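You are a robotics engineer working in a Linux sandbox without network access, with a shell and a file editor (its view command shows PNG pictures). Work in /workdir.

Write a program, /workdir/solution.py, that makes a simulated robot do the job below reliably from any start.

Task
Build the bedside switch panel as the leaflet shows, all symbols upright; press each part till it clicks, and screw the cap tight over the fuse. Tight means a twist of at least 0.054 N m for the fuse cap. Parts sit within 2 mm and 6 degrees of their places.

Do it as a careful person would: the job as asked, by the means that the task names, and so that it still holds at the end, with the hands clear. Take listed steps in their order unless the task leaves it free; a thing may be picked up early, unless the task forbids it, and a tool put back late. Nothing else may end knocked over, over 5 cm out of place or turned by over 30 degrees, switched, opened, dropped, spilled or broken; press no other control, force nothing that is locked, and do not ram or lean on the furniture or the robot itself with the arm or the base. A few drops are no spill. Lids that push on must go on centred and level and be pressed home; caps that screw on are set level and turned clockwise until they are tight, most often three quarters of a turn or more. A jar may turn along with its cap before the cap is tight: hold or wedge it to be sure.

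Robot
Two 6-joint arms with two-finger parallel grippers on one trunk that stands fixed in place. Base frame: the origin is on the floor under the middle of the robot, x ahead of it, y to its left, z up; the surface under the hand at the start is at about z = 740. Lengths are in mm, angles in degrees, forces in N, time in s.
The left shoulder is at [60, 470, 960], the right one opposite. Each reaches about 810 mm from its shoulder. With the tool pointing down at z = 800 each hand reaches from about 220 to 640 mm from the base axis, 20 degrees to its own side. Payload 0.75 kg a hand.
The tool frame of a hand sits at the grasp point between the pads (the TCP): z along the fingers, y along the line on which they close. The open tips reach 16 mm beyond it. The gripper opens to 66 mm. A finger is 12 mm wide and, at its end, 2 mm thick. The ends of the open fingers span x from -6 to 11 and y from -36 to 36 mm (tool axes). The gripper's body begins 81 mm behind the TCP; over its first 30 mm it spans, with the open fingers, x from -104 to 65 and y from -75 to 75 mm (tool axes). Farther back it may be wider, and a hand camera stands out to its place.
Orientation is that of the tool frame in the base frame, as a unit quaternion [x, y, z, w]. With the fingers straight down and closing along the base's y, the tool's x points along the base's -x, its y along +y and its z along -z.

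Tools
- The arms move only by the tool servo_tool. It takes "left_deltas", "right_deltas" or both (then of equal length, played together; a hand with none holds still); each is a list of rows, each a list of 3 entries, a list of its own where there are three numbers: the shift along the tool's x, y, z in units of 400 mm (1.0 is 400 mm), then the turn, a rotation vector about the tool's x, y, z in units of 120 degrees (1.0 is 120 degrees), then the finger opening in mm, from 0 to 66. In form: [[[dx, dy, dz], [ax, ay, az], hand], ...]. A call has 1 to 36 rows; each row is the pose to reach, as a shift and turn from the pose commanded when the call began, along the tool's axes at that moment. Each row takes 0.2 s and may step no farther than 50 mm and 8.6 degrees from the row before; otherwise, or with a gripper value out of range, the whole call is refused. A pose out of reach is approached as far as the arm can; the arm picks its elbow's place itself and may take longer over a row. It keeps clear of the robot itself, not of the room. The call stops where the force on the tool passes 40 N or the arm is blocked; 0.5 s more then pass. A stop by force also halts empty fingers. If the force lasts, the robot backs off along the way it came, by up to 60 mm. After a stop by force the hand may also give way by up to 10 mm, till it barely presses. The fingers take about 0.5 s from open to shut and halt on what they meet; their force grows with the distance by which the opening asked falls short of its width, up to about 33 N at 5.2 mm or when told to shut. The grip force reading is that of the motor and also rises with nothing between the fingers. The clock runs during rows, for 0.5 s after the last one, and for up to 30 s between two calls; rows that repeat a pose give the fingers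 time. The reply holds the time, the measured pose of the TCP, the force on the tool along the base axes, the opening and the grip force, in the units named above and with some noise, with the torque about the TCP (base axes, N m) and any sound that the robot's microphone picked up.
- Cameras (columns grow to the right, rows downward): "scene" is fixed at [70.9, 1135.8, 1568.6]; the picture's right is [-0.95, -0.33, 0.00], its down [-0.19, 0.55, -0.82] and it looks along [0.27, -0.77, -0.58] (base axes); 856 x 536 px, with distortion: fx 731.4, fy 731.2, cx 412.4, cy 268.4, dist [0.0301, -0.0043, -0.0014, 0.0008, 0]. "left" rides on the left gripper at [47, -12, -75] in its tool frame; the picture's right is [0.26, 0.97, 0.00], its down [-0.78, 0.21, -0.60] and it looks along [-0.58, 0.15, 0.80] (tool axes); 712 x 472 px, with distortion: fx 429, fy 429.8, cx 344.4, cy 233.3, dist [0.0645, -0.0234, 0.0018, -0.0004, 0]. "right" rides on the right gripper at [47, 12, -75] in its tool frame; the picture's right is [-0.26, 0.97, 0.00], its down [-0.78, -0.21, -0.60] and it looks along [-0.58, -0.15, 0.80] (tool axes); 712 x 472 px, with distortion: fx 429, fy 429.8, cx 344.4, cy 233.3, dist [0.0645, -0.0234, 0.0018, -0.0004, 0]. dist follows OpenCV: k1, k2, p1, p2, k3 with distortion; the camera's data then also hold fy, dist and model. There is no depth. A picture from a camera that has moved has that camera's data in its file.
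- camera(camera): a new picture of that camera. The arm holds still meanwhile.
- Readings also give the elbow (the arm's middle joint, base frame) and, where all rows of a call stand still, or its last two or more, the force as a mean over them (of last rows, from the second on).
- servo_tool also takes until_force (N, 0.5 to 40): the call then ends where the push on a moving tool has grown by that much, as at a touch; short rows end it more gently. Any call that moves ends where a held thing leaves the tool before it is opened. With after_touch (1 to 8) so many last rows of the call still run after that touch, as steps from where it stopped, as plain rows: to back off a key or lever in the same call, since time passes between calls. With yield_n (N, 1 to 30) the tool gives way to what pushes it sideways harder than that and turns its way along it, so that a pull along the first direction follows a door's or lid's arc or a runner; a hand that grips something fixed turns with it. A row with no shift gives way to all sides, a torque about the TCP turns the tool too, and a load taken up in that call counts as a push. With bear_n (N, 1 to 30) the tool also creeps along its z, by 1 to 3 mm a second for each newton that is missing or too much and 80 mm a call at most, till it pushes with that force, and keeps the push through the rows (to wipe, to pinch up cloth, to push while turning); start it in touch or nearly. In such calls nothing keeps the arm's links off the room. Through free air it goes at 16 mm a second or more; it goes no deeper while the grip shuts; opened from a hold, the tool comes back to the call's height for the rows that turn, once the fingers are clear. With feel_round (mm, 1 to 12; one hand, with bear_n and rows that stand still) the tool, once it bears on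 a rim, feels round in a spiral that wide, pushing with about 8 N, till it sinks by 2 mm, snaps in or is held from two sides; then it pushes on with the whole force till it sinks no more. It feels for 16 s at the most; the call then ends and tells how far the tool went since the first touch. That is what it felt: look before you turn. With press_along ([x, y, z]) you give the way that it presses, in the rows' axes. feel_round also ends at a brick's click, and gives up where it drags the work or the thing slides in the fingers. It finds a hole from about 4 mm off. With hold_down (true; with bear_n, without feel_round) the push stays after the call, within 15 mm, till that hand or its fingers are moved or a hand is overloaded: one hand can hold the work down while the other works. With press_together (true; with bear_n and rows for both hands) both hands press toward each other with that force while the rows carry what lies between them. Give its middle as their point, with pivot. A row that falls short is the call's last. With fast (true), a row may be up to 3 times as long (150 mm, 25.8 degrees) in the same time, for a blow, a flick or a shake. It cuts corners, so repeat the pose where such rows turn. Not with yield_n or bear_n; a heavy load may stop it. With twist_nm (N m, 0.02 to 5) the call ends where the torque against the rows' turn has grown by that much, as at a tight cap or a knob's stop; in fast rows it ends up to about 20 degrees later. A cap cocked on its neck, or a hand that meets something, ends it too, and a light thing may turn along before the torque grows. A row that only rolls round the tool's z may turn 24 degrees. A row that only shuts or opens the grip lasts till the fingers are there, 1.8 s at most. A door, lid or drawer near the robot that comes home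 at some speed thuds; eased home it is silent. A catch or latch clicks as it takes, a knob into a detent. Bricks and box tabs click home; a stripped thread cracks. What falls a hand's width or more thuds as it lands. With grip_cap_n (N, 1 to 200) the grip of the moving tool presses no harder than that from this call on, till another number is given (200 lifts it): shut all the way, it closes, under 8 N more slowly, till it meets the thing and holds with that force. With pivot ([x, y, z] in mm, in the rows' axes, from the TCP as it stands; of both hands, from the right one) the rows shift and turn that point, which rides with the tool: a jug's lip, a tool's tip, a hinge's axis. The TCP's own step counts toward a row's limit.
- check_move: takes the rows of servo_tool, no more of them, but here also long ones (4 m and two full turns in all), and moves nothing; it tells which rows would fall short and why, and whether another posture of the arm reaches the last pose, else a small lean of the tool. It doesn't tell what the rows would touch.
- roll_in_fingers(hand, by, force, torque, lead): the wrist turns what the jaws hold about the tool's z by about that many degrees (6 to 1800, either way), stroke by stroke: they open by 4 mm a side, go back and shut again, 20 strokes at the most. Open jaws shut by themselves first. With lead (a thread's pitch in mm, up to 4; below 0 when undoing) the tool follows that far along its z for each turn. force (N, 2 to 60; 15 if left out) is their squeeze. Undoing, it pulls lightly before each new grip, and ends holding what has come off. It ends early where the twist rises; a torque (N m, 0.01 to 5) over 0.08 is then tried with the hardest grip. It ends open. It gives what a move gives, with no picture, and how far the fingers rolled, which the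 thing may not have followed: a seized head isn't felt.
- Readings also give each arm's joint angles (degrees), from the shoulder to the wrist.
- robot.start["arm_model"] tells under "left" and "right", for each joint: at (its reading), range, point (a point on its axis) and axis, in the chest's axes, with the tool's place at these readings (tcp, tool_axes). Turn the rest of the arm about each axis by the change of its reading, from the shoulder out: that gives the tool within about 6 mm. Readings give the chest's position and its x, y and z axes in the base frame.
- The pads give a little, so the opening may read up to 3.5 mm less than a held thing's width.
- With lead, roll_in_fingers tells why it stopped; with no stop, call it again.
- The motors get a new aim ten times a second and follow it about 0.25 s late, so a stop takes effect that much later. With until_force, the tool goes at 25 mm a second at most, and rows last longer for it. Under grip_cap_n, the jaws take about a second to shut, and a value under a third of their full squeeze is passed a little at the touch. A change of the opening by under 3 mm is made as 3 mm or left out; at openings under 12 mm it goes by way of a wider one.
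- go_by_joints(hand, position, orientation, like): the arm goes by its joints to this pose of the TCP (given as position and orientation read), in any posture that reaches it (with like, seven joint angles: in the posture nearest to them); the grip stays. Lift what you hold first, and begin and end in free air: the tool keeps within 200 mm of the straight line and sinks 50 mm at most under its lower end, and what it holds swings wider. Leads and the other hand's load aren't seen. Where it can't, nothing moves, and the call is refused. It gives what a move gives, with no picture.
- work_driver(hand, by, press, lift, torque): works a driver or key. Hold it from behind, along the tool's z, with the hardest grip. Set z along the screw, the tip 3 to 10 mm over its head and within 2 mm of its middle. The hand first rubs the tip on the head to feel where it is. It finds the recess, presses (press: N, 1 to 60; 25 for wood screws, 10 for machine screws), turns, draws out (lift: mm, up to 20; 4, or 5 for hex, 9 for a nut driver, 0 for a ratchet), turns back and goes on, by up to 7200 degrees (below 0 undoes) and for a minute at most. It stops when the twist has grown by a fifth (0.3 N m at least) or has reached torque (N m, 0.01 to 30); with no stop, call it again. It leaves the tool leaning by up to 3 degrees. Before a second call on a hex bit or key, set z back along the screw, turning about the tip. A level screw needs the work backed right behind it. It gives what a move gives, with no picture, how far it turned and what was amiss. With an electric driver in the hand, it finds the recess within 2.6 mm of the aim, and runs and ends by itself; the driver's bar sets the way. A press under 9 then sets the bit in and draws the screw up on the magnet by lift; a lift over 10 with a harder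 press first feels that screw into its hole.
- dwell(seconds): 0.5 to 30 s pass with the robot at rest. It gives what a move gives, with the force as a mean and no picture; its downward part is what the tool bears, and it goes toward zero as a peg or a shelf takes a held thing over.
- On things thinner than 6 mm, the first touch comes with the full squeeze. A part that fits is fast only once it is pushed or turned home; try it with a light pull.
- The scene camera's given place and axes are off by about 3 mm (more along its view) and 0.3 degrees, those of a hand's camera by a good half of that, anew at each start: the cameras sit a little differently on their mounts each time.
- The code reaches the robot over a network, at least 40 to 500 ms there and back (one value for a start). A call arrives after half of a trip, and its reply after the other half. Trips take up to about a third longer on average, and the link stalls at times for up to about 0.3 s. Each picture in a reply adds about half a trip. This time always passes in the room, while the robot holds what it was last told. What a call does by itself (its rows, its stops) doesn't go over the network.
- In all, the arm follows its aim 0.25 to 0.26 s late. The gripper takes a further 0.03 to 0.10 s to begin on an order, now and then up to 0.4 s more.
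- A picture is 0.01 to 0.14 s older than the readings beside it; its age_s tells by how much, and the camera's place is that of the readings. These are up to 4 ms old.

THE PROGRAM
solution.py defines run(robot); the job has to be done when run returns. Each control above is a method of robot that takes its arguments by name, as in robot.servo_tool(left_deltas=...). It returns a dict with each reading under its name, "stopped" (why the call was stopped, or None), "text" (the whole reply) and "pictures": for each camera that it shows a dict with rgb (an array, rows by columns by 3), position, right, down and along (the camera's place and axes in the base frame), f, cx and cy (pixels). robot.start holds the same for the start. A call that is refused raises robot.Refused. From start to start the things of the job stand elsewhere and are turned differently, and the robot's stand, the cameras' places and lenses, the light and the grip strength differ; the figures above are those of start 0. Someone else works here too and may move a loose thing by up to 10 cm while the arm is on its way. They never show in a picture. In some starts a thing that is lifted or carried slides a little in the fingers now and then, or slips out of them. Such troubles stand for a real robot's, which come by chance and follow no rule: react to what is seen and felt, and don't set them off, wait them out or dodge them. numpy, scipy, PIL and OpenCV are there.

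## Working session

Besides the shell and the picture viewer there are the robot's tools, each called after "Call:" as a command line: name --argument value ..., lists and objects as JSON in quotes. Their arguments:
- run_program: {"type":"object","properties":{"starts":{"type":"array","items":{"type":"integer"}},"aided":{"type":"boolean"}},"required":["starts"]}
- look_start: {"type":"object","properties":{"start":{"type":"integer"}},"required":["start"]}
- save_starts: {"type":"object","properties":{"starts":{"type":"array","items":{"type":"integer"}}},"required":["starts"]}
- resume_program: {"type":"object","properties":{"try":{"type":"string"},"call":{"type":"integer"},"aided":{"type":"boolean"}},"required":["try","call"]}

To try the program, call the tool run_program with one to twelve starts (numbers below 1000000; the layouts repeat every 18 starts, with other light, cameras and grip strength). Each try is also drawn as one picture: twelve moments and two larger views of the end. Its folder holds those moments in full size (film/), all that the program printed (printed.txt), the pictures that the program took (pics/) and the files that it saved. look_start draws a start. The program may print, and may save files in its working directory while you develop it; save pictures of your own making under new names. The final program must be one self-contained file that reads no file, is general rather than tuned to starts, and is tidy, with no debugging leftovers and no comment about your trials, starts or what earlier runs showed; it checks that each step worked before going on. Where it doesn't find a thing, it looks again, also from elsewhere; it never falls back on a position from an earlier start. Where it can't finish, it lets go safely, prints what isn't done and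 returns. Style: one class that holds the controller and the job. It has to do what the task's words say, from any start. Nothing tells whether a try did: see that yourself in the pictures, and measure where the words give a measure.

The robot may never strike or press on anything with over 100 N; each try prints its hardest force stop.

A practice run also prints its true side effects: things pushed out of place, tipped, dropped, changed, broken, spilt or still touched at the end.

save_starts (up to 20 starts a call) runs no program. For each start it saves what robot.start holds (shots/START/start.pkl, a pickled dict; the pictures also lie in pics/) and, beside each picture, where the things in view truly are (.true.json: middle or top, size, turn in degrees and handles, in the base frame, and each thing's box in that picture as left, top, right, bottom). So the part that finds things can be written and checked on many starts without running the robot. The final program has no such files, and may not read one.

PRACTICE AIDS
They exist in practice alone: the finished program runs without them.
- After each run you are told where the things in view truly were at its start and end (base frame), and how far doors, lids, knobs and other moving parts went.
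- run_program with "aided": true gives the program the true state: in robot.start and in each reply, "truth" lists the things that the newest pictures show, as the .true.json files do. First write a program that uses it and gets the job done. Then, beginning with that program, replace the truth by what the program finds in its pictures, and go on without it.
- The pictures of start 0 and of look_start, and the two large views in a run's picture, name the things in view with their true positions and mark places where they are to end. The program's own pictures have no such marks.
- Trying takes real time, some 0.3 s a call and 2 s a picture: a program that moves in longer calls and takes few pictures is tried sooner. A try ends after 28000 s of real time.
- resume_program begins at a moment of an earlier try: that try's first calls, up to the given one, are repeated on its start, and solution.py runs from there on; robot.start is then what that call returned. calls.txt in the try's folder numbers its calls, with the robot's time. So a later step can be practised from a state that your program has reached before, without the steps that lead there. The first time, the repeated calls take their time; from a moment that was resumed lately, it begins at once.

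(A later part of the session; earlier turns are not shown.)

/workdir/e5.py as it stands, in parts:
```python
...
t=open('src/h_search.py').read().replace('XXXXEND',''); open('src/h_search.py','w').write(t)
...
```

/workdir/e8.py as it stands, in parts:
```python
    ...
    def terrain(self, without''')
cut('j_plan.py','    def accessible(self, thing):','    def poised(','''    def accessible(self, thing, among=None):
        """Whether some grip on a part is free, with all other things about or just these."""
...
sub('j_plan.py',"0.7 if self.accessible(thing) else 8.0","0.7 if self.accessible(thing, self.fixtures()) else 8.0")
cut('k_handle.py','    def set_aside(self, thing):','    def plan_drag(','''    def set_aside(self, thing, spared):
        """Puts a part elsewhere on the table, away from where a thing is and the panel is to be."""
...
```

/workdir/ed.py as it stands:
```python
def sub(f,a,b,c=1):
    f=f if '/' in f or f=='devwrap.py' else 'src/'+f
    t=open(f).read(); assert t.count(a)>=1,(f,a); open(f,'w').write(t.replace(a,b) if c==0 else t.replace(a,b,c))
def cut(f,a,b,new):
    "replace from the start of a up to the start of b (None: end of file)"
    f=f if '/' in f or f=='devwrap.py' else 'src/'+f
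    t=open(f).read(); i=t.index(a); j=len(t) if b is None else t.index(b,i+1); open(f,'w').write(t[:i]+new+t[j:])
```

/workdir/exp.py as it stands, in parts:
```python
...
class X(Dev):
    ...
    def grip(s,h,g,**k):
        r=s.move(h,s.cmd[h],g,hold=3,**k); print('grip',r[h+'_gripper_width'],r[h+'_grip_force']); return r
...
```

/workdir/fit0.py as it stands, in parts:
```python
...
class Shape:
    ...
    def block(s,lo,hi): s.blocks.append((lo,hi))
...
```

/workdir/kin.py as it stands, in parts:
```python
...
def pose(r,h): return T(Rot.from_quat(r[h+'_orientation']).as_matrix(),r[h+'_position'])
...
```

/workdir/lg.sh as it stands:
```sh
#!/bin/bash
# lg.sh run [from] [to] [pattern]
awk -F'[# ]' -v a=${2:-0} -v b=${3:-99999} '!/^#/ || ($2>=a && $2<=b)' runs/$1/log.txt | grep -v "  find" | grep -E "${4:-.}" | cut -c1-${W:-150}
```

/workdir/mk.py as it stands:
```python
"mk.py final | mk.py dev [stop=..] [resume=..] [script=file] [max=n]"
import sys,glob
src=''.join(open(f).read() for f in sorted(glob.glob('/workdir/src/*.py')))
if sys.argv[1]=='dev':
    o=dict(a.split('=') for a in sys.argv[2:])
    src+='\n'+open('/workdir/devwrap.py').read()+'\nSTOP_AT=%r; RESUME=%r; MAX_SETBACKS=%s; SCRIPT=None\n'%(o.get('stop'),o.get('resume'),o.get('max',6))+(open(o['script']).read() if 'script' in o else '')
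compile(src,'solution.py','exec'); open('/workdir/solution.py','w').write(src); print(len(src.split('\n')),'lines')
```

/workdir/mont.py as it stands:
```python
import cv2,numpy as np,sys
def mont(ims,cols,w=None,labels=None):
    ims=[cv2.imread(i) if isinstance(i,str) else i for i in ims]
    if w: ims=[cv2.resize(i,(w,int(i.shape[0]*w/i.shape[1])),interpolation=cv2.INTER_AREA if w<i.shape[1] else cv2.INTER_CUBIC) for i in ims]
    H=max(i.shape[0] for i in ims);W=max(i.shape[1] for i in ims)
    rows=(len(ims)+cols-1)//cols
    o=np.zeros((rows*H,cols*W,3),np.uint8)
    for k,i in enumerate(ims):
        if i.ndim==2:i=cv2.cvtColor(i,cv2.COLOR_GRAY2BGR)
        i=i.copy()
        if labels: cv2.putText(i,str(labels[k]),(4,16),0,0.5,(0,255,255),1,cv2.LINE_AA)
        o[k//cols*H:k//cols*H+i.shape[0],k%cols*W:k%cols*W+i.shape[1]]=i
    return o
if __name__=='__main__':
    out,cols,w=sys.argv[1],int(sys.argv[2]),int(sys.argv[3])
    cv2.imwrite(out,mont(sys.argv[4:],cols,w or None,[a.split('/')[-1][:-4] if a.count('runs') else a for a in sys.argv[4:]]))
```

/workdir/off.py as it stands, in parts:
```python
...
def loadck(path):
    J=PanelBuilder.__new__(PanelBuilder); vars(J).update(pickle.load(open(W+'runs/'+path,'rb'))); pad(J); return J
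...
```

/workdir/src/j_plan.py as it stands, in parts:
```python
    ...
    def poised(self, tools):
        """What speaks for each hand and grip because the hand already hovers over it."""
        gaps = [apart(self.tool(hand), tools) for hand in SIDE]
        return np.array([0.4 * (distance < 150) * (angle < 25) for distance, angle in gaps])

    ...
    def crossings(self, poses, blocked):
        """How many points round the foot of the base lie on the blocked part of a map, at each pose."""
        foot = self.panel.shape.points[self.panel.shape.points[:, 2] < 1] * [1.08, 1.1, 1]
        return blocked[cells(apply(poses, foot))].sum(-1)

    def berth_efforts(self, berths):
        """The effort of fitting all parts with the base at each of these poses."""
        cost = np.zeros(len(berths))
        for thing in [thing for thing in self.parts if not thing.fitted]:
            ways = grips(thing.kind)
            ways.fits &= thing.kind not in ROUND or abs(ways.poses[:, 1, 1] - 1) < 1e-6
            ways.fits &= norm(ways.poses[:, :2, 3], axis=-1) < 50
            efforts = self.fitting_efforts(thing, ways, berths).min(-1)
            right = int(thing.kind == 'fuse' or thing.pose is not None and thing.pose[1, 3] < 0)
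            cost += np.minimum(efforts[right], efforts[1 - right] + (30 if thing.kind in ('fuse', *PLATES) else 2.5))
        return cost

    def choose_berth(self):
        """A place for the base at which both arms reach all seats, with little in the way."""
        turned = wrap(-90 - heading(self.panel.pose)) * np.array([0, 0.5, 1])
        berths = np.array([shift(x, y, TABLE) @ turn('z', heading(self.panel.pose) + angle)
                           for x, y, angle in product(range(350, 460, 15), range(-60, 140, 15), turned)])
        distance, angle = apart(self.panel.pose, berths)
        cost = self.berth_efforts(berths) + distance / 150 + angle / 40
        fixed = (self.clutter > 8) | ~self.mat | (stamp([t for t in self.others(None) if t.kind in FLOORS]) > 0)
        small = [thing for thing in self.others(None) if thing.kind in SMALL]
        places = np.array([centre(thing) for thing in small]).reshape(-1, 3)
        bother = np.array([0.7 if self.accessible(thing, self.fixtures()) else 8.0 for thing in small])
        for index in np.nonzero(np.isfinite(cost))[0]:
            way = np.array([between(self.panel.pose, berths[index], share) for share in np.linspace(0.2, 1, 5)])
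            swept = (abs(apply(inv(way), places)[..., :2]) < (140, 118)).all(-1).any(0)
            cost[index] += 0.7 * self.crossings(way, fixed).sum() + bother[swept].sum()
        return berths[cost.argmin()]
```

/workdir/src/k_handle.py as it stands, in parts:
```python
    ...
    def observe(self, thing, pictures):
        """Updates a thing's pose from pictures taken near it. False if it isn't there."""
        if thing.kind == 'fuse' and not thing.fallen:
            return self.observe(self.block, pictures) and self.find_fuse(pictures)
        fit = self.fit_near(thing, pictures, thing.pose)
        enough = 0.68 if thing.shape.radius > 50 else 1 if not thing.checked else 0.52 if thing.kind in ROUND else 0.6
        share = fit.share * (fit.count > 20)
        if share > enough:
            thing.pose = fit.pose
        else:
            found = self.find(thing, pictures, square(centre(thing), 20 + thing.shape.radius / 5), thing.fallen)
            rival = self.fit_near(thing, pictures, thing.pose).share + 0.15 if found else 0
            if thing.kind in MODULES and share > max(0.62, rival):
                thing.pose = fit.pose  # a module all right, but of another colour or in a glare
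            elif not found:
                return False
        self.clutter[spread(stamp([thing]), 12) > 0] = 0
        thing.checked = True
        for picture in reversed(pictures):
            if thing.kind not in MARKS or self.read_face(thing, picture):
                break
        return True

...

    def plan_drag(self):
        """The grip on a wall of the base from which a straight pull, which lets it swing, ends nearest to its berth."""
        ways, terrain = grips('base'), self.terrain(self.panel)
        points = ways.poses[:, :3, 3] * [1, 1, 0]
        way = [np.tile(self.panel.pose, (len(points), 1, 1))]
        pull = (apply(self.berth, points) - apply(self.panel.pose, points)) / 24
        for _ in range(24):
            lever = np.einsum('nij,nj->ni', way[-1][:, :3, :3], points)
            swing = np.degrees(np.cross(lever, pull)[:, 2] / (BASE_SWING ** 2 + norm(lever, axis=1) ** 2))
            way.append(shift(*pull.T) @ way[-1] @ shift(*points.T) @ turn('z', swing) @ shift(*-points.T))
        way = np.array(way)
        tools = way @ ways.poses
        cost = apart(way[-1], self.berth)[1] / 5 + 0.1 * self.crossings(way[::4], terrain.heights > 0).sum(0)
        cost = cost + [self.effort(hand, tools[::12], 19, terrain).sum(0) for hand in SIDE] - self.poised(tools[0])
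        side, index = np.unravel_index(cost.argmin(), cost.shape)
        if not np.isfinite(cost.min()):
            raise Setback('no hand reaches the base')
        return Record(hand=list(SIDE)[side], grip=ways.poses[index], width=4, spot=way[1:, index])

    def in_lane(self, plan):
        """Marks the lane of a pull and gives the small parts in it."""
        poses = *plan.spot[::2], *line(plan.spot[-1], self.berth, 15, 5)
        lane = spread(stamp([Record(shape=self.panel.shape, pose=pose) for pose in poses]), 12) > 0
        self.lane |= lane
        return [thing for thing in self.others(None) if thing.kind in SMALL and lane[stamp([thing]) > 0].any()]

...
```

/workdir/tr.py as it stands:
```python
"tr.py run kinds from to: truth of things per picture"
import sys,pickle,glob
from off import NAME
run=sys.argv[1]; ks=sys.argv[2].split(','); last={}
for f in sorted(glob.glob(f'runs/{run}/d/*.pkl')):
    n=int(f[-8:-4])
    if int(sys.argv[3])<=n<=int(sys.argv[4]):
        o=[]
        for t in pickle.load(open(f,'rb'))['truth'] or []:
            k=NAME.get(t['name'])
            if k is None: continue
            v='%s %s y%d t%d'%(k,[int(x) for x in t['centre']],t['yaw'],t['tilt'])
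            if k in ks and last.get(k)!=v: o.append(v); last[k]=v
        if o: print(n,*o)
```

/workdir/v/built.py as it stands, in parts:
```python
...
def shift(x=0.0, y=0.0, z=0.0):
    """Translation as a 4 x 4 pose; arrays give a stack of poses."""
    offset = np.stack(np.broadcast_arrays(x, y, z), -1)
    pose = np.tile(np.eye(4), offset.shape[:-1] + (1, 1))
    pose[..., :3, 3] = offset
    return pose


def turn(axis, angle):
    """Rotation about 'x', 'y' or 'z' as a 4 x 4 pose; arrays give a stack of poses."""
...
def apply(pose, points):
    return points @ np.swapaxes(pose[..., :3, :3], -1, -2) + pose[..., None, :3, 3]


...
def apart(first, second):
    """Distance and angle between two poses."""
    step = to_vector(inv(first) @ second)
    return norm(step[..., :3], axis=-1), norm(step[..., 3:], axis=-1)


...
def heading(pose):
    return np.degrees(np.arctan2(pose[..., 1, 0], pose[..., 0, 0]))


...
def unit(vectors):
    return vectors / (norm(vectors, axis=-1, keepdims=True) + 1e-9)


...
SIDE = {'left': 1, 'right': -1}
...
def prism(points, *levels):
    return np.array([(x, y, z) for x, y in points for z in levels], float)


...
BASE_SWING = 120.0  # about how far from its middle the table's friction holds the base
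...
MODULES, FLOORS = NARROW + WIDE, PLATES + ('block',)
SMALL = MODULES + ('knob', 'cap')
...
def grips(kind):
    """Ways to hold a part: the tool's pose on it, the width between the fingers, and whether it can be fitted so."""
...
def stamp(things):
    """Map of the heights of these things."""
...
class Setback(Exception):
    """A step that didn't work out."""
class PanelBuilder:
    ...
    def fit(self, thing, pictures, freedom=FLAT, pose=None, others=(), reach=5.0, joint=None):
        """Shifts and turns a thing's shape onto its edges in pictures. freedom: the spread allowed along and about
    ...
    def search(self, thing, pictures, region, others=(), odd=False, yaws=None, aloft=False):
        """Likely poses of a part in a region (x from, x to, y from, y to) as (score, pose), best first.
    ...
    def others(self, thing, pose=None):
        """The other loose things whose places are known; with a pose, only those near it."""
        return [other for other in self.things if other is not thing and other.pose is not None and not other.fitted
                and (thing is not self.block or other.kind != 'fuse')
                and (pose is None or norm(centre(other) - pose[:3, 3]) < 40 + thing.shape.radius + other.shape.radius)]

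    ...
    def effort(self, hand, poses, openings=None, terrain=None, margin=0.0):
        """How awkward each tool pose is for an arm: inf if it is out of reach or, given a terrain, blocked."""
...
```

View /workdir/v/m.png

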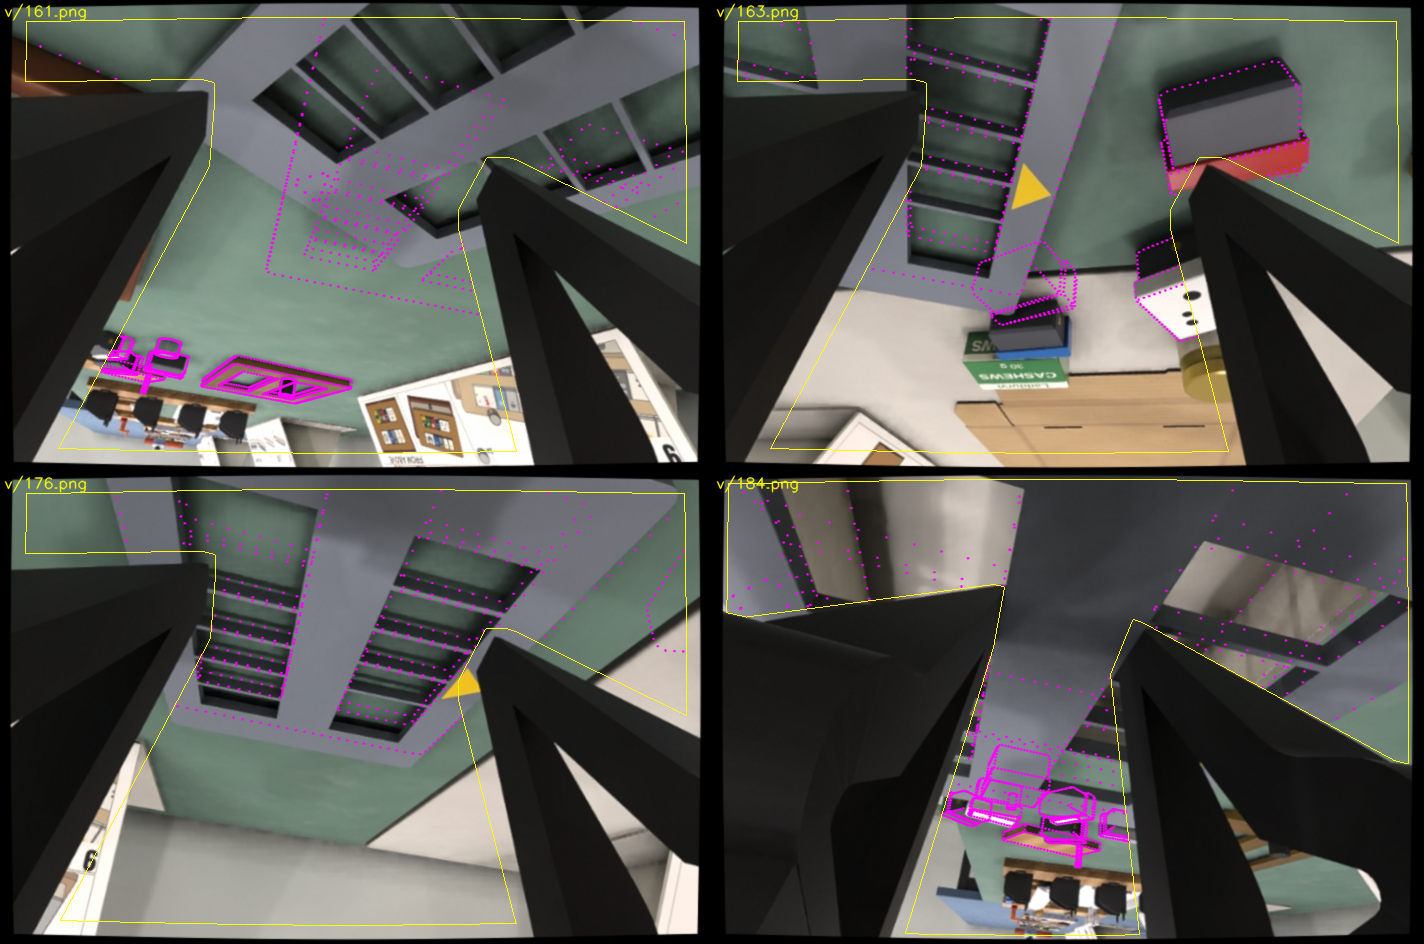

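```bash
cd /workdir; W=160 ./lg.sh 069_start14 110 160 | grep -v "slide push" | tail -14; python3 tr.py 069_start14 frame,base,cooling,privacy 100 165; echo; W=160 ./lg.sh 068_start14 110 166 | grep -v "slide push" | tail -14; python3 tr.py 068_start14 frame,base,cooling,privacy 100 165
```

```text
#110   plan charger right lean 21 q [50.0 48.0 76.0 7.0 35.0 152.0] -> [407.3 -441.7 9.5] y120.0 t86.0 0.4s
#112   observe charger True 0.82/121 [436.8 12.8 9.5] y67.4 t86.0  moved 0.4 0.1 | true charger d=[-2.1 3.7 -0.5] y67 t86 z739.0
#117   hold charger w 43.9 0.78/128 [-0.9 -0.4 -2.6 0.6 0.5 0.2] | true charger d=[4.0 0.8 -3.3] y120 t86 z759.0
#121   drag right [-34.1 -72.0 53.2] -> [375.4 -53.4 0.0] y-96.9 t0.0
#121   hindrance of cooling None
#125   strays False
#125 ==== take base real 374 sim 243
#125   drag right [-34.1 -72.0 53.2] -> [375.4 -53.4 0.0] y-96.9 t0.0
#127   observe base True 0.87/163 [609.4 -201.2 0.0] y-96.3 t0.0  moved 0.4 0.0 | true base d=[-1.1 3.8 0.0] y-97 t0 z740.0
#142   observe base True 0.73/399 [367.7 -53.9 0.0] y-96.9 t0.0  moved 7.7 0.0 | true base d=[-1.8 3.2 0.0] y-97 t0 z740.0
#142 berth [410.0 -60.0 0.0] y-90.0 t0.0
#159 calibrate 5 share 1.00 ['[367.7 -54.3 0.0] y-97.1 t0.0']
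#159 ==== frame real 434 sim 304
#159   plan frame left lean 24 q [36.0 55.0 62.0 22.0 48.0 -59.0] -> None 1.2s
105 base [610, -205, 766] y-97 t0 frame [583, 40, 745] y-83 t0 privacy [433, 113, 751] y-81 t86
125 cooling [525, 193, 751] y-68 t86
140 base [369, -57, 766] y-97 t0 frame [564, 105, 745] y-115 t0 cooling [532, 242, 751] y-86 t90

#123   drag right [-34.1 -72.0 53.2] -> [392.8 -48.4 0.0] y-99.2 t0.0
#125   observe base True 0.88/122 [610.4 -201.5 -0.0] y-96.2 t0.0  moved 0.6 0.1 | true base d=[-0.1 3.5 -0.0] y-97 t0 z740.0
#138   observe base True 0.79/454 [392.4 -55.4 0.0] y-100.0 t0.0  moved 7.1 0.7 | true base d=[-1.0 2.7 0.0] y-100 t0 z740.0
#138 berth [395.0 -30.0 0.0] y-95.0 t0.0
#155 calibrate 6 share 1.00 ['[392.5 -55.0 0.0] y-100.1 t0.0']
#155 ==== frame real 435 sim 301
#155   plan frame left lean 24 q [36.0 56.0 62.0 22.0 48.0 -59.0] -> None 0.8s
#157   observe frame True 0.53/343 [541.0 75.4 0.0] y68.2 t0.0  moved 51.4 150.5 | true frame d=[-19.0 -39.6 0.5] y-112 t0 z740.0
#157   plan frame left lean 24 q [32.0 54.0 65.0 27.0 60.0 -93.0] -> [580.0 70.0 0.0] y100.0 t0.0 0.7s
#159   observe frame True 0.87/260 [557.7 118.0 -0.0] y-111.9 t0.0  moved 45.8 179.9 | true frame d=[-2.3 3.0 0.4] y-112 t0 z740.0
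#159   plan frame left lean 12 q [34.0 53.0 64.0 12.0 61.0 -84.0] -> None 0.8s
#164 ==== insert frame real 464 sim 328
#166   hold frame w 17.7 0.83/158 [0.4 -0.1 0.6 0.0 -0.3 0.1] | true frame d=[-1.5 2.3 1.4] y-101 t0 z808.0
#166   aim 0.67/16 panel moved [0.1 0.2 0.5 -0.0 -0.0 -0.5]
102 base [610, -205, 766] y-97 t0 frame [583, 40, 745] y-83 t0 privacy [418, 112, 751] y-80 t86
123 cooling [525, 193, 751] y-68 t86
136 base [393, -58, 766] y-100 t0 frame [560, 115, 745] y-112 t0 cooling [527, 252, 751] y-95 t90
```

```bash
cd /workdir; python3 - <<'E'
from ed import *
cut('k_handle.py','    def plan_drag(self):','    def in_lane(self','''    def plan_drag(self):
        """The grip on a wall of the base and the pull, straight or round a corner, with which it swings nearest to its
        berth and meets least."""
        ways, terrain, share = grips('base'), self.terrain(self.panel), np.linspace(0, 1, 25)[:, None, None]
        holds = np.tile(ways.poses, (3, 1, 1))
        points = holds[:, :3, 3] * [1, 1, 0]
        bends = np.repeat([[0, 0, 0], [1, -1, 0], [-1, 1, 0]], len(ways.poses), 0)
        done = np.clip(share * (1 + 0.8 * abs(bends)) - 0.8 * (bends < 0), 0, 1)
        way = [np.tile(self.panel.pose, (len(points), 1, 1))]
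        for pull in np.diff(done, axis=0) * (apply(self.berth, points) - apply(self.panel.pose, points)):
            lever = np.einsum('nij,nj->ni', way[-1][:, :3, :3], points)
            swing = np.degrees(np.cross(lever, pull)[:, 2] / (BASE_SWING ** 2 + norm(lever, axis=1) ** 2))
            way.append(shift(*pull.T) @ way[-1] @ shift(*points.T) @ turn('z', swing) @ shift(*-points.T))
        way = np.array(way)
        tools = way @ holds
        cost = apart(way[-1], self.berth)[1] / 5 + 2 * bends.any(1)
        cost += 0.1 * self.crossings(way[::4], terrain.heights > 0).sum(0)
        cost += 0.5 * self.crossings(way[2::2], self.immovable()).sum(0)
        cost = cost + [self.effort(hand, tools[::12], 19, terrain).sum(0) for hand in SIDE] - self.poised(tools[0])
        side, index = np.unravel_index(cost.argmin(), cost.shape)
        if not np.isfinite(cost.min()):
            raise Setback('no hand reaches the base')
        return Record(hand=list(SIDE)[side], grip=holds[index], width=4, spot=way[1:, index])

''')
sub('j_plan.py','''    def berth_efforts(self''','''    def immovable(self):
        """Map of what is not cleared out of the base's lane."""
        return (self.clutter > 8) | ~self.mat | (stamp([t for t in self.others(None) if t.kind in FLOORS]) > 0)

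    def berth_efforts(self''')
sub('j_plan.py','''        fixed = (self.clutter > 8) | ~self.mat | (stamp([t for t in self.others(None) if t.kind in FLOORS]) > 0)
        small = [thing for thing in self.others(None) if thing.kind in SMALL]
''','''        fixed, small = self.immovable(), [thing for thing in self.others(None) if thing.kind in SMALL]
''')
sub('k_handle.py','''            thing.pose = fit.pose
        else:
            found''','''            thing.pose = fit.pose
        elif thing.shape.radius > 50 and len(pictures) < 2:  # too little of it shows to tell where it has gone
            return False
        else:
            found''')
E
cat > an31.py <<'E'
from off import *
import re,os
ims=[]
for r in sorted(glob.glob('runs/06[0-9]_start*'))[::-1]:
    L=int(r.split('start')[1])%18
    if L in [l for l,_ in ims] or not os.path.exists(r+'/log.txt'): continue
    m=re.search(r'#(\d+) ==== base',open(r+'/log.txt').read())
    if not m: continue
    J=loadck(r[5:]+'/ck_%s.pkl'%m[1])
    if any(t.pose is None for t in J.things): print(r,'lost',[t.kind for t in J.things if t.pose is None])
    J.setbacks=0; J.berth=J.choose_berth(); t0=time.time(); p=J.plan_drag()
    plates=stamp([t for t in J.others(None) if t.kind in FLOORS])>0
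    d=p.spot[:,:2,3]; bend=np.abs(np.cross(unit(d[-1]-d[0]),d-d[0])).max()
    print(L,r[5:],'base',J.panel.pose[:2,3].round(),round(heading(J.panel.pose)),'->',J.berth[:2,3],round(heading(J.berth)),'end yaw %d'%heading(p.spot[-1]),p.hand,'bend %d'%bend,'plates',J.crossings(p.spot,plates).max(),'fixed',J.crossings(p.spot,J.immovable()).max(),'lane',len(J.in_lane(p)),'%.1fs'%(time.time()-t0))
    ims.append((L,0))
E
python3 an31.py 2>&1 | grep -v Deprec | grep -v "bend=np"
```

```text
8 069_start26 base [589. 126.] -14 -> [380.  60.] -90 end yaw -34 left bend 25 plates 0 fixed 0 lane 6 0.4s
4 069_start22 base [547.  -4.] -83 -> [350.   0.] -87 end yaw -95 left bend 1 plates 0 fixed 0 lane 5 0.4s
runs/069_start19 lost ['cap']
1 069_start19 base [575. 184.] -92 -> [380. 135.] -92 end yaw -87 left bend 27 plates 0 fixed 3 lane 7 0.3s
14 069_start14 base [ 610. -202.] -96 -> [380. -45.] -90 end yaw -83 right bend 53 plates 15 fixed 15 lane 4 0.3s
15 068_start33 base [572. 147.] -88 -> [380.  60.] -90 end yaw -90 left bend 0 plates 3 fixed 3 lane 6 0.5s
12 068_start12 base [577. -86.] -93 -> [395. -60.] -93 end yaw -89 right bend 14 plates 0 fixed 0 lane 5 0.3s
10 068_start10 base [526. 162.] -91 -> [350.  90.] -91 end yaw -92 left bend 36 plates 0 fixed 0 lane 6 0.3s
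9 067_start9 base [602. 125.] -83 -> [380.  15.] -90 end yaw -88 left bend 0 plates 0 fixed 1 lane 7 0.4s
7 067_start7 base [614. -74.] -88 -> [410. -60.] -88 end yaw -114 right bend 7 plates 2 fixed 2 lane 7 0.3s
6 066_start6 base [550. -41.] -86 -> [350. -15.] -86 end yaw -84 right bend 14 plates 0 fixed 0 lane 6 0.3s
3 064_start3 base [605. -37.] -92 -> [395. -15.] -92 end yaw -86 right bend 0 plates 0 fixed 0 lane 7 0.4s
2 064_start2 base [590. -37.] -92 -> [395.   0.] -91 end yaw -89 right bend 0 plates 1 fixed 1 lane 5 0.3s
17 064_start17 base [523. 155.] -95 -> [380. 135.] -90 end yaw -60 left bend 3 plates 0 fixed 0 lane 6 0.6s
16 062_start16 base [517.  51.] -84 -> [440.  30.] -90 end yaw -89 left bend 0 plates 0 fixed 0 lane 2 0.5s
13 062_start13 base [587.  81.] -92 -> [380.  30.] -92 end yaw -92 left bend 0 plates 0 fixed 0 lane 3 0.4s
```

```bash
cd /workdir; cat > an32.py <<'E'
from off import *
out=[]
for ck in sys.argv[1:]:
    J=loadck(ck); J.setbacks=0; J.berth=J.choose_berth(); p=J.plan_drag()
    h=J.terrain().heights; im=cv2.applyColorMap(np.uint8(np.clip(h*3,0,255)),cv2.COLORMAP_JET); im[h==0]=(60,60,60); im[(h==0)&J.mat]=(60,110,60)
    im=cv2.resize(im,None,fx=3,fy=3,interpolation=cv2.INTER_NEAREST)
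    for q in p.spot[::3]:
        c=apply(q,prism([(-108,-86),(108,-86),(108,86),(-108,86)],0)); u=np.c_[(c[:,1]+800)/2.5*3,(c[:,0]-100)/2.5*3]
        cv2.polylines(im,[np.int32(u)],True,(255,255,255),1)
    y0=int((J.panel.pose[1,3]+800)/2.5*3)
    out.append(im[120:780,y0-300:y0+400][::-1,::-1]); print(p.grip[:3,3])
cv2.imwrite('v/m.png',np.hstack(out))
E
python3 an32.py 069_start14/ck_65.pkl 068_start10/ck_67.pkl
```

```text
[-97.   -56.94  53.22]
[ 26. -72.  54.]
```

View /workdir/v/m.png

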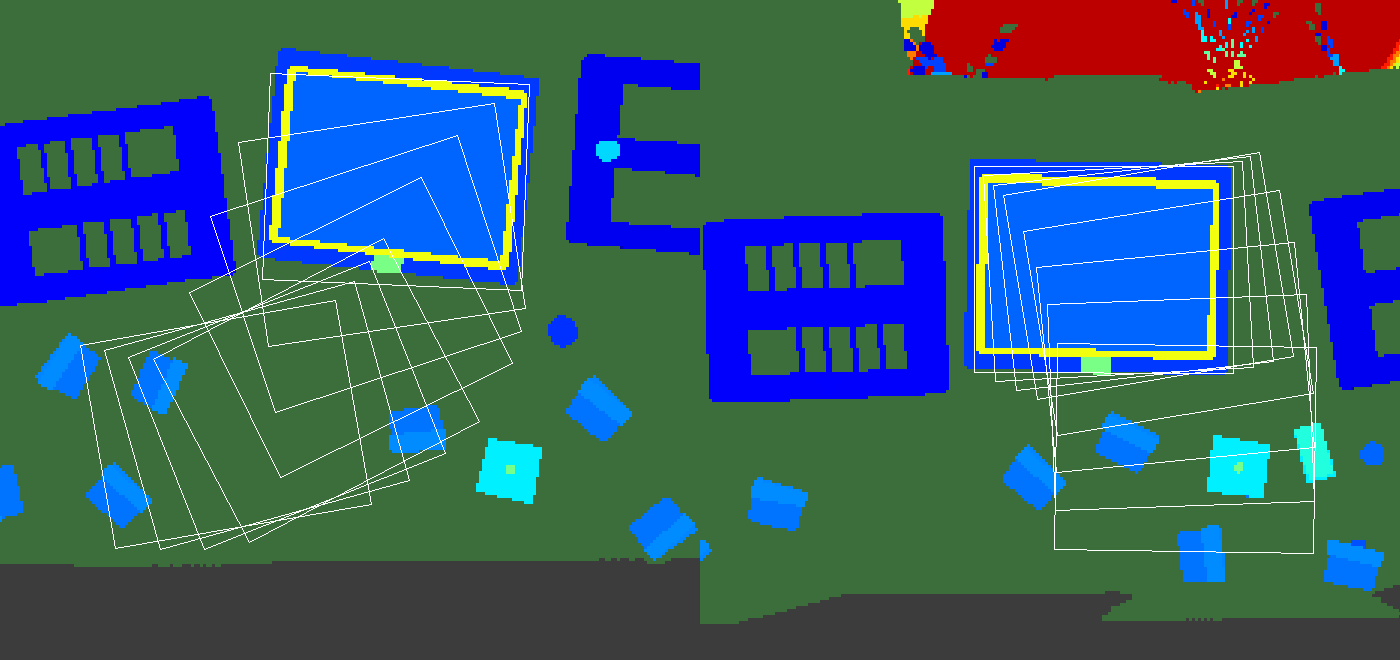

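```bash
cd /workdir; python3 - <<'E'
from ed import *
cut('k_handle.py','    def plan_drag(self):','    def in_lane(self','''    def plan_drag(self):
        """The grip on a wall of the base from which a straight pull, which lets it swing, ends nearest to its berth.
        If a plate is in the way, the pull only brings it out toward the robot."""
        ways, terrain = grips('base'), self.terrain(self.panel)
        holds, partial = np.tile(ways.poses, (2, 1, 1)), np.repeat([False, True], len(ways.poses))
        points = holds[:, :3, 3] * [1, 1, 0]
        way = [np.tile(self.panel.pose, (len(points), 1, 1))]
        pull = (apply(self.berth, points) - apply(self.panel.pose, points)) / 24
        pull[partial, 1] = 0
        for _ in range(24):
            lever = np.einsum('nij,nj->ni', way[-1][:, :3, :3], points)
            swing = np.degrees(np.cross(lever, pull)[:, 2] / (BASE_SWING ** 2 + norm(lever, axis=1) ** 2))
            way.append(shift(*pull.T) @ way[-1] @ shift(*points.T) @ turn('z', swing) @ shift(*-points.T))
        way = np.array(way)
        tools = way @ holds
        cost = apart(way[-1], self.berth)[1] / 5 + partial * np.where(24 * pull[:, 0] < -60, 12, np.inf).clip(max=999)
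        cost += 0.1 * self.crossings(way[::4], terrain.heights > 0).sum(0)
        cost += 0.4 * self.crossings(way[2::2], self.immovable()).sum(0)
        cost = cost + [self.effort(hand, tools[::12], 19, terrain).sum(0) for hand in SIDE] - self.poised(tools[0])
        side, index = np.unravel_index(cost.argmin(), cost.shape)
        if not np.isfinite(cost.min()):
            raise Setback('no hand reaches the base')
        return Record(hand=list(SIDE)[side], grip=holds[index], width=4, spot=way[1:, index])

''')
sub('k_handle.py','partial * np.where(24 * pull[:, 0] < -60, 12, np.inf).clip(max=999)','partial * np.where(24 * pull[:, 0] < -60, 12, 999)')
E
sed -i "s/'bend %d'%bend/'end',p.spot[-1][:2,3].round()/; s/d=p.spot\[:,:2,3\]; bend=.*//" an31.py; python3 an31.py 2>&1; python3 an32.py 069_start14/ck_65.pkl 068_start10/ck_67.pkl
```

```text
8 069_start26 base [589. 126.] -14 -> [380.  60.] -90 end yaw -30 left end [438. 152.] plates 0 fixed 0 lane 6 0.3s
4 069_start22 base [547.  -4.] -83 -> [350.   0.] -87 end yaw -95 left end [352. -11.] plates 0 fixed 0 lane 5 0.3s
runs/069_start19 lost ['cap']
1 069_start19 base [575. 184.] -92 -> [380. 135.] -92 end yaw -52 left end [432. 189.] plates 0 fixed 2 lane 6 0.3s
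14 069_start14 base [ 610. -202.] -96 -> [380. -45.] -90 end yaw -84 right end [ 381. -187.] plates 0 fixed 9 lane 5 0.2s
15 068_start33 base [572. 147.] -88 -> [380.  60.] -90 end yaw -90 left end [380.  60.] plates 3 fixed 3 lane 6 0.2s
12 068_start12 base [577. -86.] -93 -> [395. -60.] -93 end yaw -124 right end [ 436. -107.] plates 0 fixed 0 lane 6 0.2s
10 068_start10 base [526. 162.] -91 -> [350.  90.] -91 end yaw -92 left end [351.  89.] plates 0 fixed 0 lane 6 0.2s
9 067_start9 base [602. 125.] -83 -> [380.  15.] -90 end yaw -88 left end [379.  17.] plates 0 fixed 1 lane 7 0.2s
7 067_start7 base [614. -74.] -88 -> [410. -60.] -88 end yaw -115 right end [ 436. -100.] plates 3 fixed 3 lane 7 0.2s
6 066_start6 base [550. -41.] -86 -> [350. -15.] -86 end yaw -83 right end [351. -12.] plates 3 fixed 3 lane 5 0.2s
3 064_start3 base [605. -37.] -92 -> [395. -15.] -92 end yaw -86 right end [397.  -8.] plates 0 fixed 0 lane 7 0.2s
2 064_start2 base [590. -37.] -92 -> [395.   0.] -91 end yaw -89 right end [396.   2.] plates 1 fixed 1 lane 5 0.2s
17 064_start17 base [523. 155.] -95 -> [380. 135.] -90 end yaw -60 left end [428. 148.] plates 0 fixed 0 lane 6 0.2s
16 062_start16 base [517.  51.] -84 -> [440.  30.] -90 end yaw -89 left end [440.  30.] plates 0 fixed 0 lane 2 0.2s
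13 062_start13 base [587.  81.] -92 -> [380.  30.] -92 end yaw -92 left end [380.  30.] plates 0 fixed 0 lane 3 0.3s
[-17.29 -72.    51.42]
[ 34.06 -72.    53.22]
```

```bash
cd /workdir; for r in 069_start19 068_start12 067_start7 069_start26; do echo $r; grep -E "drag|^#[0-9]+ berth" runs/$r/log.txt | cut -d' ' -f2- | uniq | cut -c1-90 | (head -3; echo ..; tail -3); done; python3 mk.py dev max=14
```

```text
069_start19
berth [380.0 135.0 0.0] y-91.8 t0.0
  drag left [21.1 -72.0 53.2] -> [380.1 134.7 0.0] y-92.1 t0.0
berth [380.0 135.0 0.0] y-91.4 t0.0
..
068_start12
berth [395.0 -60.0 0.0] y-92.7 t0.0
  drag right [-21.1 -72.0 53.2] -> [397.0 -53.1 0.0] y-87.2 t0.0
  drag right [26.0 -72.0 54.0] -> [398.2 -76.5 0.0] y-105.2 t0.0
..
067_start7
berth [410.0 -60.0 0.0] y-87.7 t0.0
  drag right [30.9 -72.0 53.2] -> [416.6 -80.7 0.0] y-103.6 t0.0
  drag right [-17.3 -72.0 51.4] -> [410.8 -55.0 0.0] y-83.8 t0.0
..
069_start26
berth [380.0 60.0 0.0] y-90.0 t0.0
  drag left [-78.0 -72.0 54.0] -> [414.0 143.6 0.0] y-39.7 t0.0
  drag left [-30.9 -72.0 53.2] -> [382.0 116.8 0.0] y-47.5 t0.0
..
2168 lines
```

```bash
cd /workdir; python3 - <<'E'
from ed import *
sub('k_handle.py','''        cost += 0.1 * self.crossings(way[::4], terrain.heights > 0).sum(0)
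        cost += 0.4 * self.crossings(way[2::2], self.immovable()).sum(0)
''','''        cost += 0.1 * self.crossings(way[::4], terrain.heights > 0).sum(0)
        cost += 0.3 * (self.crossings(way[2::2], self.floors()) - 3).clip(0).sum(0)
''')
sub('j_plan.py','''    def immovable(self):
        """Map of what is not cleared out of the base's lane."""
        return (self.clutter > 8) | ~self.mat | (stamp([t for t in self.others(None) if t.kind in FLOORS]) > 0)
''','''    def floors(self):
        """Map of the loose plates and the fuse's block."""
        return stamp([thing for thing in self.others(None) if thing.kind in FLOORS]) > 0
''')
sub('j_plan.py','''        fixed, small = self.immovable(), [thing for thing in self.others(None) if thing.kind in SMALL]
''','''        fixed = (self.clutter > 8) | ~self.mat | self.floors()
        small = [thing for thing in self.others(None) if thing.kind in SMALL]
''')
E
sed -i "s/,'fixed',J.crossings(p.spot,J.immovable()).max()//" an31.py; python3 an31.py 2>&1; python3 mk.py dev max=14
```

```text
8 069_start26 base [589. 126.] -14 -> [380.  60.] -90 end yaw -39 left end [414. 144.] plates 0 lane 6 0.2s
4 069_start22 base [547.  -4.] -83 -> [350.   0.] -87 end yaw -95 left end [352. -11.] plates 0 lane 5 0.3s
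runs/069_start19 lost ['cap']
1 069_start19 base [575. 184.] -92 -> [380. 135.] -92 end yaw -74 left end [384. 157.] plates 0 lane 6 0.2s
14 069_start14 base [ 610. -202.] -96 -> [380. -45.] -90 end yaw -83 right end [ 382. -185.] plates 1 lane 5 0.2s
15 068_start33 base [572. 147.] -88 -> [380.  60.] -90 end yaw -90 left end [380.  60.] plates 3 lane 6 0.3s
12 068_start12 base [577. -86.] -93 -> [395. -60.] -93 end yaw -105 right end [398. -76.] plates 0 lane 5 0.2s
10 068_start10 base [526. 162.] -91 -> [350.  90.] -91 end yaw -92 left end [351.  89.] plates 0 lane 6 0.2s
9 067_start9 base [602. 125.] -83 -> [380.  15.] -90 end yaw -88 left end [379.  17.] plates 0 lane 7 0.2s
7 067_start7 base [614. -74.] -88 -> [410. -60.] -88 end yaw -115 right end [ 436. -100.] plates 3 lane 7 0.2s
6 066_start6 base [550. -41.] -86 -> [350. -15.] -86 end yaw -83 right end [351. -12.] plates 3 lane 5 0.2s
3 064_start3 base [605. -37.] -92 -> [395. -15.] -92 end yaw -86 right end [397.  -8.] plates 0 lane 7 0.2s
2 064_start2 base [590. -37.] -92 -> [395.   0.] -91 end yaw -89 right end [396.   2.] plates 1 lane 5 0.2s
17 064_start17 base [523. 155.] -95 -> [380. 135.] -90 end yaw -60 left end [428. 148.] plates 0 lane 6 0.2s
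16 062_start16 base [517.  51.] -84 -> [440.  30.] -90 end yaw -89 left end [440.  30.] plates 0 lane 2 0.3s
13 062_start13 base [587.  81.] -92 -> [380.  30.] -92 end yaw -92 left end [380.  30.] plates 0 lane 3 0.3s
2169 lines
```

```bash
cd /workdir; python3 tr.py 068_start12 base,frame 150 200; W=160 ./lg.sh 068_start12 174 190; sed -n '183,190p' runs/068_start12/calls.txt | cut -c1-200; ls runs/068_start12/d | awk -F. '$2=="png" && $1>170 && $1<192' | tr '\n' ' '; grep -h "not as it was" runs/0[56]*/log.txt | wc -l;  grep -l "not as it was" runs/0[56]*/log.txt
```

```text
157 base [387, -81, 766] y-107 t0 frame [564, 144, 745] y-90 t0
165 base [470, -105, 766] y-107 t0
187 frame [385, -80, 813] y-107 t0
189 frame [511, -17, 842] y-106 t0
192 frame [363, 580, 968] y-1 t12
196 frame [362, 580, 968] y-1 t12
#176 calibrate 1 share 1.00 ['[392.0 -76.9 0.0] y-106.5 t0.0']
#176 ==== frame real 496 sim 330
#176   plan frame left lean 12 q [29.0 46.0 78.0 16.0 51.0 -70.0] -> None 0.5s
#178   observe frame True 0.85/383 [568.0 148.4 0.0] y-89.6 t0.0  moved 1.0 0.0 | true frame d=[4.0 4.4 0.5] y-90 t0 z740.0
#185 ==== insert frame real 507 sim 345
#187   hold frame w 17.8 0.74/164 [0.2 -0.0 0.6 0.1 0.2 -0.2] | true frame d=[4.6 2.8 0.6] y-107 t0 z808.0
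#187   aim 0.28/25 panel moved [-0.5 2.0 1.4 0.0 -0.0 -0.4]
#189   aim 0.23/142 panel moved [-0.4 -1.9 -0.0 -0.0 -0.0 0.0]
#189 !! SETBACK <run_path>.Setback: the panel is not as it was
183 342.7 s servo_tool
184 343.4 s servo_tool
185 344.8 s servo_tool
186 347.6 s servo_tool
187 347.6 s camera
188 349.2 s servo_tool
189 349.3 s camera
190 353.9 s servo_tool
0172.png 0174.png 0176.png 0178.png 0187.png 0189.png 12
runs/055_start12/log.txt
runs/056_start12/log.txt
runs/067_start15/log.txt
runs/068_start12/log.txt
```

Call:
run_program --starts '[32,18,23,29]' --aided true

```text
start 32: the program ran to its end; ended at 1330 s after 839 calls; force stops 0; side effects: none; picture: runs/070_start32/film.png
truly, at the start (base frame, mm): switch panel base middle [610.0, -205.0, 766.0], turned -97.0 degrees; fuse middle [449.0, -564.0, 756.0], turned -115.0 degrees; grid frame middle [583.0, 40.0, 745.0], turned -83.0 degrees; light switch middle [337.0, 29.0, 751.0], turned 136.0 degrees; light switch middle [407.0, -370.0, 751.0], turned 140.0 degrees; lamp switch middle [390.0, -219.0, 751.0], turned 6.0 degrees; cooling switch middle [525.0, 193.0, 751.0], turned -68.0 degrees; fan regulator middle [357.0, -296.0, 761.0], turned -12.0 degrees; socket module middle [439.0, 194.0, 756.0], turned -153.0 degrees; charger module middle [433.0, -5.0, 751.0], turned 67.0 degrees; privacy switch middle [445.0, 70.0, 751.0], turned -123.0 degrees; housekeeping switch middle [308.0, -422.0, 751.0], turned 41.0 degrees; fuse holder middle [340.0, 132.0, 751.0], turned -75.0 degrees; fuse cap middle [621.0, -379.0, 759.0], turned -176.0 degrees; cover plate middle [614.0, -454.0, 745.0], turned -95.0 degrees; regulator knob middle [471.0, -342.0, 747.0], turned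 63.0 degrees
truly, at the end (base frame, mm): switch panel base middle [381.0, -32.0, 766.0], turned -95.0 degrees; fuse middle [449.0, -564.0, 756.0], turned -115.0 degrees; grid frame middle [381.0, -32.0, 793.0], turned -95.0 degrees; light switch middle [420.0, 21.0, 795.0], turned -95.0 degrees; light switch middle [418.0, -1.0, 795.0], turned -95.0 degrees; lamp switch middle [417.0, -24.0, 795.0], turned -95.0 degrees; cooling switch middle [509.0, 141.0, 751.0], turned 0.0 degrees; fan regulator middle [459.0, -443.0, 761.0], turned -60.0 degrees; socket module middle [439.0, 194.0, 756.0], turned -153.0 degrees; charger module middle [487.0, -504.0, 751.0], turned 60.0 degrees; privacy switch middle [419.0, 110.0, 751.0], turned -81.0 degrees; housekeeping switch middle [308.0, -422.0, 751.0], turned 41.0 degrees; fuse holder middle [340.0, 132.0, 751.0], turned -75.0 degrees; fuse cap middle [621.0, -379.0, 759.0], turned -176.0 degrees; cover plate middle [614.0, -454.0, 745.0], turned -95.0 degrees; breakfast box left side middle [362.0, 520.0, 741.0], turned to 0.0 degrees (shut 90.0, open 0.0)
truly, parts that move: breakfast box inner wall turns from 90 (shut) to 0 (open) degrees: -0 at the start, -0 to -0 on the way, -0 at the end; breakfast box left front ear turns from 90 (shut) to 0 (open) degrees: -0 at the start, -0 to -0 on the way, -0 at the end; breakfast box left side turns from 90 (shut) to 0 (open) degrees: 0 at the start, 0 to 0 on the way, 0 at the end
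cooling no grip leads to its seat
cooling no grip leads to its seat
cooling no grip leads to its seat
cooling no grip leads to its seat
cooling no grip leads to its seat
cooling no grip leads to its seat
cooling no grip leads to its seat
Not fitted: cooling, regulator, socket, charger, privacy, housekeeping, holder, cover, fuse, cap, knob

start 18: the program ran to its end; ended at 1406 s after 917 calls; force stops 5, the hardest at 48 N; side effects: none; picture: runs/070_start18/film.png
truly, at the start (base frame, mm): switch panel base middle [566.0, 102.0, 766.0], turned -100.0 degrees; fuse middle [440.0, -208.0, 756.0], turned -90.0 degrees; grid frame middle [620.0, 347.0, 745.0], turned 82.0 degrees; light switch middle [448.0, 296.0, 751.0], turned 116.0 degrees; light switch middle [478.0, -90.0, 751.0], turned -23.0 degrees; lamp switch middle [363.0, 426.0, 751.0], turned -50.0 degrees; cooling switch middle [443.0, 369.0, 751.0], turned -157.0 degrees; fan regulator middle [380.0, -105.0, 761.0], turned -169.0 degrees; socket module middle [401.0, 129.0, 755.0], turned -27.0 degrees; charger module middle [412.0, -306.0, 751.0], turned 31.0 degrees; privacy switch middle [437.0, 456.0, 751.0], turned 90.0 degrees; housekeeping switch middle [373.0, 18.0, 751.0], turned 93.0 degrees; fuse holder middle [320.0, 174.0, 751.0], turned -169.0 degrees; fuse cap middle [300.0, -131.0, 749.0], turned -77.0 degrees; cover plate middle [613.0, -189.0, 745.0], turned 89.0 degrees; regulator knob middle [487.0, -314.0, 747.0], turned 172.0 degrees
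truly, at the end (base frame, mm): switch panel base middle [373.0, 59.0, 766.0], turned -95.0 degrees; fuse middle [334.0, 5.0, 811.0], turned -25.0 degrees; grid frame middle [373.0, 59.0, 793.0], turned -95.0 degrees; cooling switch middle [407.0, 45.0, 795.0], turned -94.0 degrees; fan regulator middle [404.0, 11.0, 798.0], turned -95.0 degrees; privacy switch middle [337.0, 50.0, 795.0], turned -95.0 degrees; housekeeping switch middle [336.0, 28.0, 795.0], turned -95.0 degrees; fuse holder middle [334.0, 5.0, 795.0], turned -95.0 degrees; fuse cap middle [334.0, 5.0, 818.0], turned -79.0 degrees; cover plate middle [373.0, 59.0, 799.0], turned 85.0 degrees; regulator knob middle [404.0, 11.0, 816.0], turned -87.0 degrees; vane middle [377.0, -482.0, 778.0], turned -90.0 degrees; vane middle [377.0, -438.0, 778.0], turned -90.0 degrees; vane middle [457.0, -482.0, 778.0], turned -90.0 degrees; pickle pot middle [424.0, 567.0, 759.0], turned -90.0 degrees; vane middle [457.0, -438.0, 778.0], turned -90.0 degrees
The panel is built.

start 23: the program ran to its end; ended at 1398 s after 852 calls; force stops 0; side effects: none; picture: runs/070_start23/film.png
truly, at the start (base frame, mm): switch panel base middle [579.0, 10.0, 766.0], turned -82.0 degrees; fuse middle [432.0, -276.0, 756.0], turned -94.0 degrees; grid frame middle [581.0, 264.0, 745.0], turned -91.0 degrees; light switch middle [410.0, 292.0, 751.0], turned 20.0 degrees; light switch middle [372.0, -187.0, 751.0], turned 142.0 degrees; lamp switch middle [409.0, 14.0, 751.0], turned 99.0 degrees; cooling switch middle [411.0, -115.0, 751.0], turned -90.0 degrees; fan regulator middle [334.0, 92.0, 761.0], turned -166.0 degrees; socket module middle [433.0, 80.0, 755.0], turned 20.0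 degrees; charger module middle [339.0, -20.0, 751.0], turned -113.0 degrees; privacy switch middle [405.0, 171.0, 751.0], turned 118.0 degrees; housekeeping switch middle [405.0, -50.0, 751.0], turned 163.0 degrees; fuse holder middle [312.0, 278.0, 751.0], turned 17.0 degrees; fuse cap middle [437.0, -345.0, 749.0], turned -166.0 degrees; cover plate middle [563.0, -294.0, 745.0], turned -100.0 degrees; regulator knob middle [577.0, -280.0, 757.0], turned -72.0 degrees
truly, at the end (base frame, mm): switch panel base middle [367.0, -14.0, 766.0], turned -93.0 degrees; fuse middle [329.0, -68.0, 811.0], turned -84.0 degrees; grid frame middle [367.0, -14.0, 793.0], turned -93.0 degrees; light switch middle [404.0, 18.0, 795.0], turned -93.0 degrees; light switch middle [405.0, 40.0, 795.0], turned -93.0 degrees; lamp switch middle [402.0, -5.0, 795.0], turned -93.0 degrees; cooling switch middle [401.0, -27.0, 795.0], turned -93.0 degrees; fan regulator middle [400.0, -61.0, 798.0], turned -93.0 degrees; socket module middle [334.0, 33.0, 793.0], turned -93.0 degrees; charger module middle [333.0, -1.0, 793.0], turned -93.0 degrees; privacy switch middle [331.0, -24.0, 795.0], turned -93.0 degrees; housekeeping switch middle [330.0, -46.0, 795.0], turned -93.0 degrees; fuse holder middle [329.0, -69.0, 795.0], turned -93.0 degrees; fuse cap middle [329.0, -69.0, 818.0], turned 82.0 degrees; cover plate middle [367.0, -14.0, 799.0], turned -93.0 degrees; regulator knob middle [400.0, -61.0, 816.0], turned -14.0 degrees
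holder the panel is not as it was
The panel is built.

start 29: the program ran to its end; ended at 1474 s after 944 calls; force stops 0; side effects: none; picture: runs/070_start29/film.png
truly, at the start (base frame, mm): switch panel base middle [491.0, 46.0, 766.0], turned -179.0 degrees; fuse middle [390.0, -258.0, 756.0], turned -90.0 degrees; grid frame middle [593.0, 298.0, 745.0], turned -88.0 degrees; light switch middle [363.0, 410.0, 751.0], turned -63.0 degrees; light switch middle [292.0, -164.0, 751.0], turned 110.0 degrees; lamp switch middle [349.0, 181.0, 751.0], turned 20.0 degrees; cooling switch middle [351.0, -87.0, 751.0], turned -23.0 degrees; fan regulator middle [401.0, -158.0, 761.0], turned 7.0 degrees; socket module middle [342.0, 341.0, 755.0], turned -6.0 degrees; charger module middle [421.0, 217.0, 751.0], turned 120.0 degrees; privacy switch middle [346.0, 259.0, 751.0], turned -37.0 degrees; housekeeping switch middle [418.0, 304.0, 751.0], turned -148.0 degrees; fuse holder middle [300.0, 75.0, 751.0], turned 119.0 degrees; fuse cap middle [340.0, 7.0, 749.0], turned 150.0 degrees; cover plate middle [548.0, -187.0, 745.0], turned 80.0 degrees; regulator knob middle [298.0, -378.0, 747.0], turned 118.0 degrees
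truly, at the end (base frame, mm): switch panel base middle [444.0, 43.0, 766.0], turned -179.0 degrees; fuse middle [390.0, -258.0, 756.0], turned -90.0 degrees; grid frame middle [444.0, 43.0, 794.0], turned -179.0 degrees; light switch middle [363.0, 410.0, 751.0], turned -63.0 degrees; light switch middle [292.0, -164.0, 751.0], turned 110.0 degrees; lamp switch middle [484.0, 185.0, 751.0], turned -120.0 degrees; cooling switch middle [436.0, -309.0, 751.0], turned 100.0 degrees; fan regulator middle [401.0, -158.0, 761.0], turned 7.0 degrees; socket module middle [342.0, 341.0, 755.0], turned -6.0 degrees; charger module middle [421.0, 217.0, 751.0], turned 120.0 degrees; privacy switch middle [346.0, 259.0, 751.0], turned -37.0 degrees; housekeeping switch middle [418.0, 304.0, 751.0], turned -148.0 degrees; fuse holder middle [300.0, 75.0, 751.0], turned 119.0 degrees; fuse cap middle [350.0, 185.0, 749.0], turned 30.0 degrees; cover plate middle [548.0, -187.0, 745.0], turned 80.0 degrees; vane middle [327.0, -532.0, 778.0], turned -90.0 degrees
frame the panel is not as it was
frame it is nowhere to be seen
frame it is nowhere to be seen
frame it is nowhere to be seen
frame it is nowhere to be seen
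frame it is nowhere to be seen
frame it is nowhere to be seen
clearing the hands it is nowhere to be seen
clearing the hands it is nowhere to be seen
clearing the hands it is nowhere to be seen
Not fitted: frame, light, light, lamp, cooling, regulator, socket, charger, privacy, housekeeping, holder, cover, fuse, cap, knob
```

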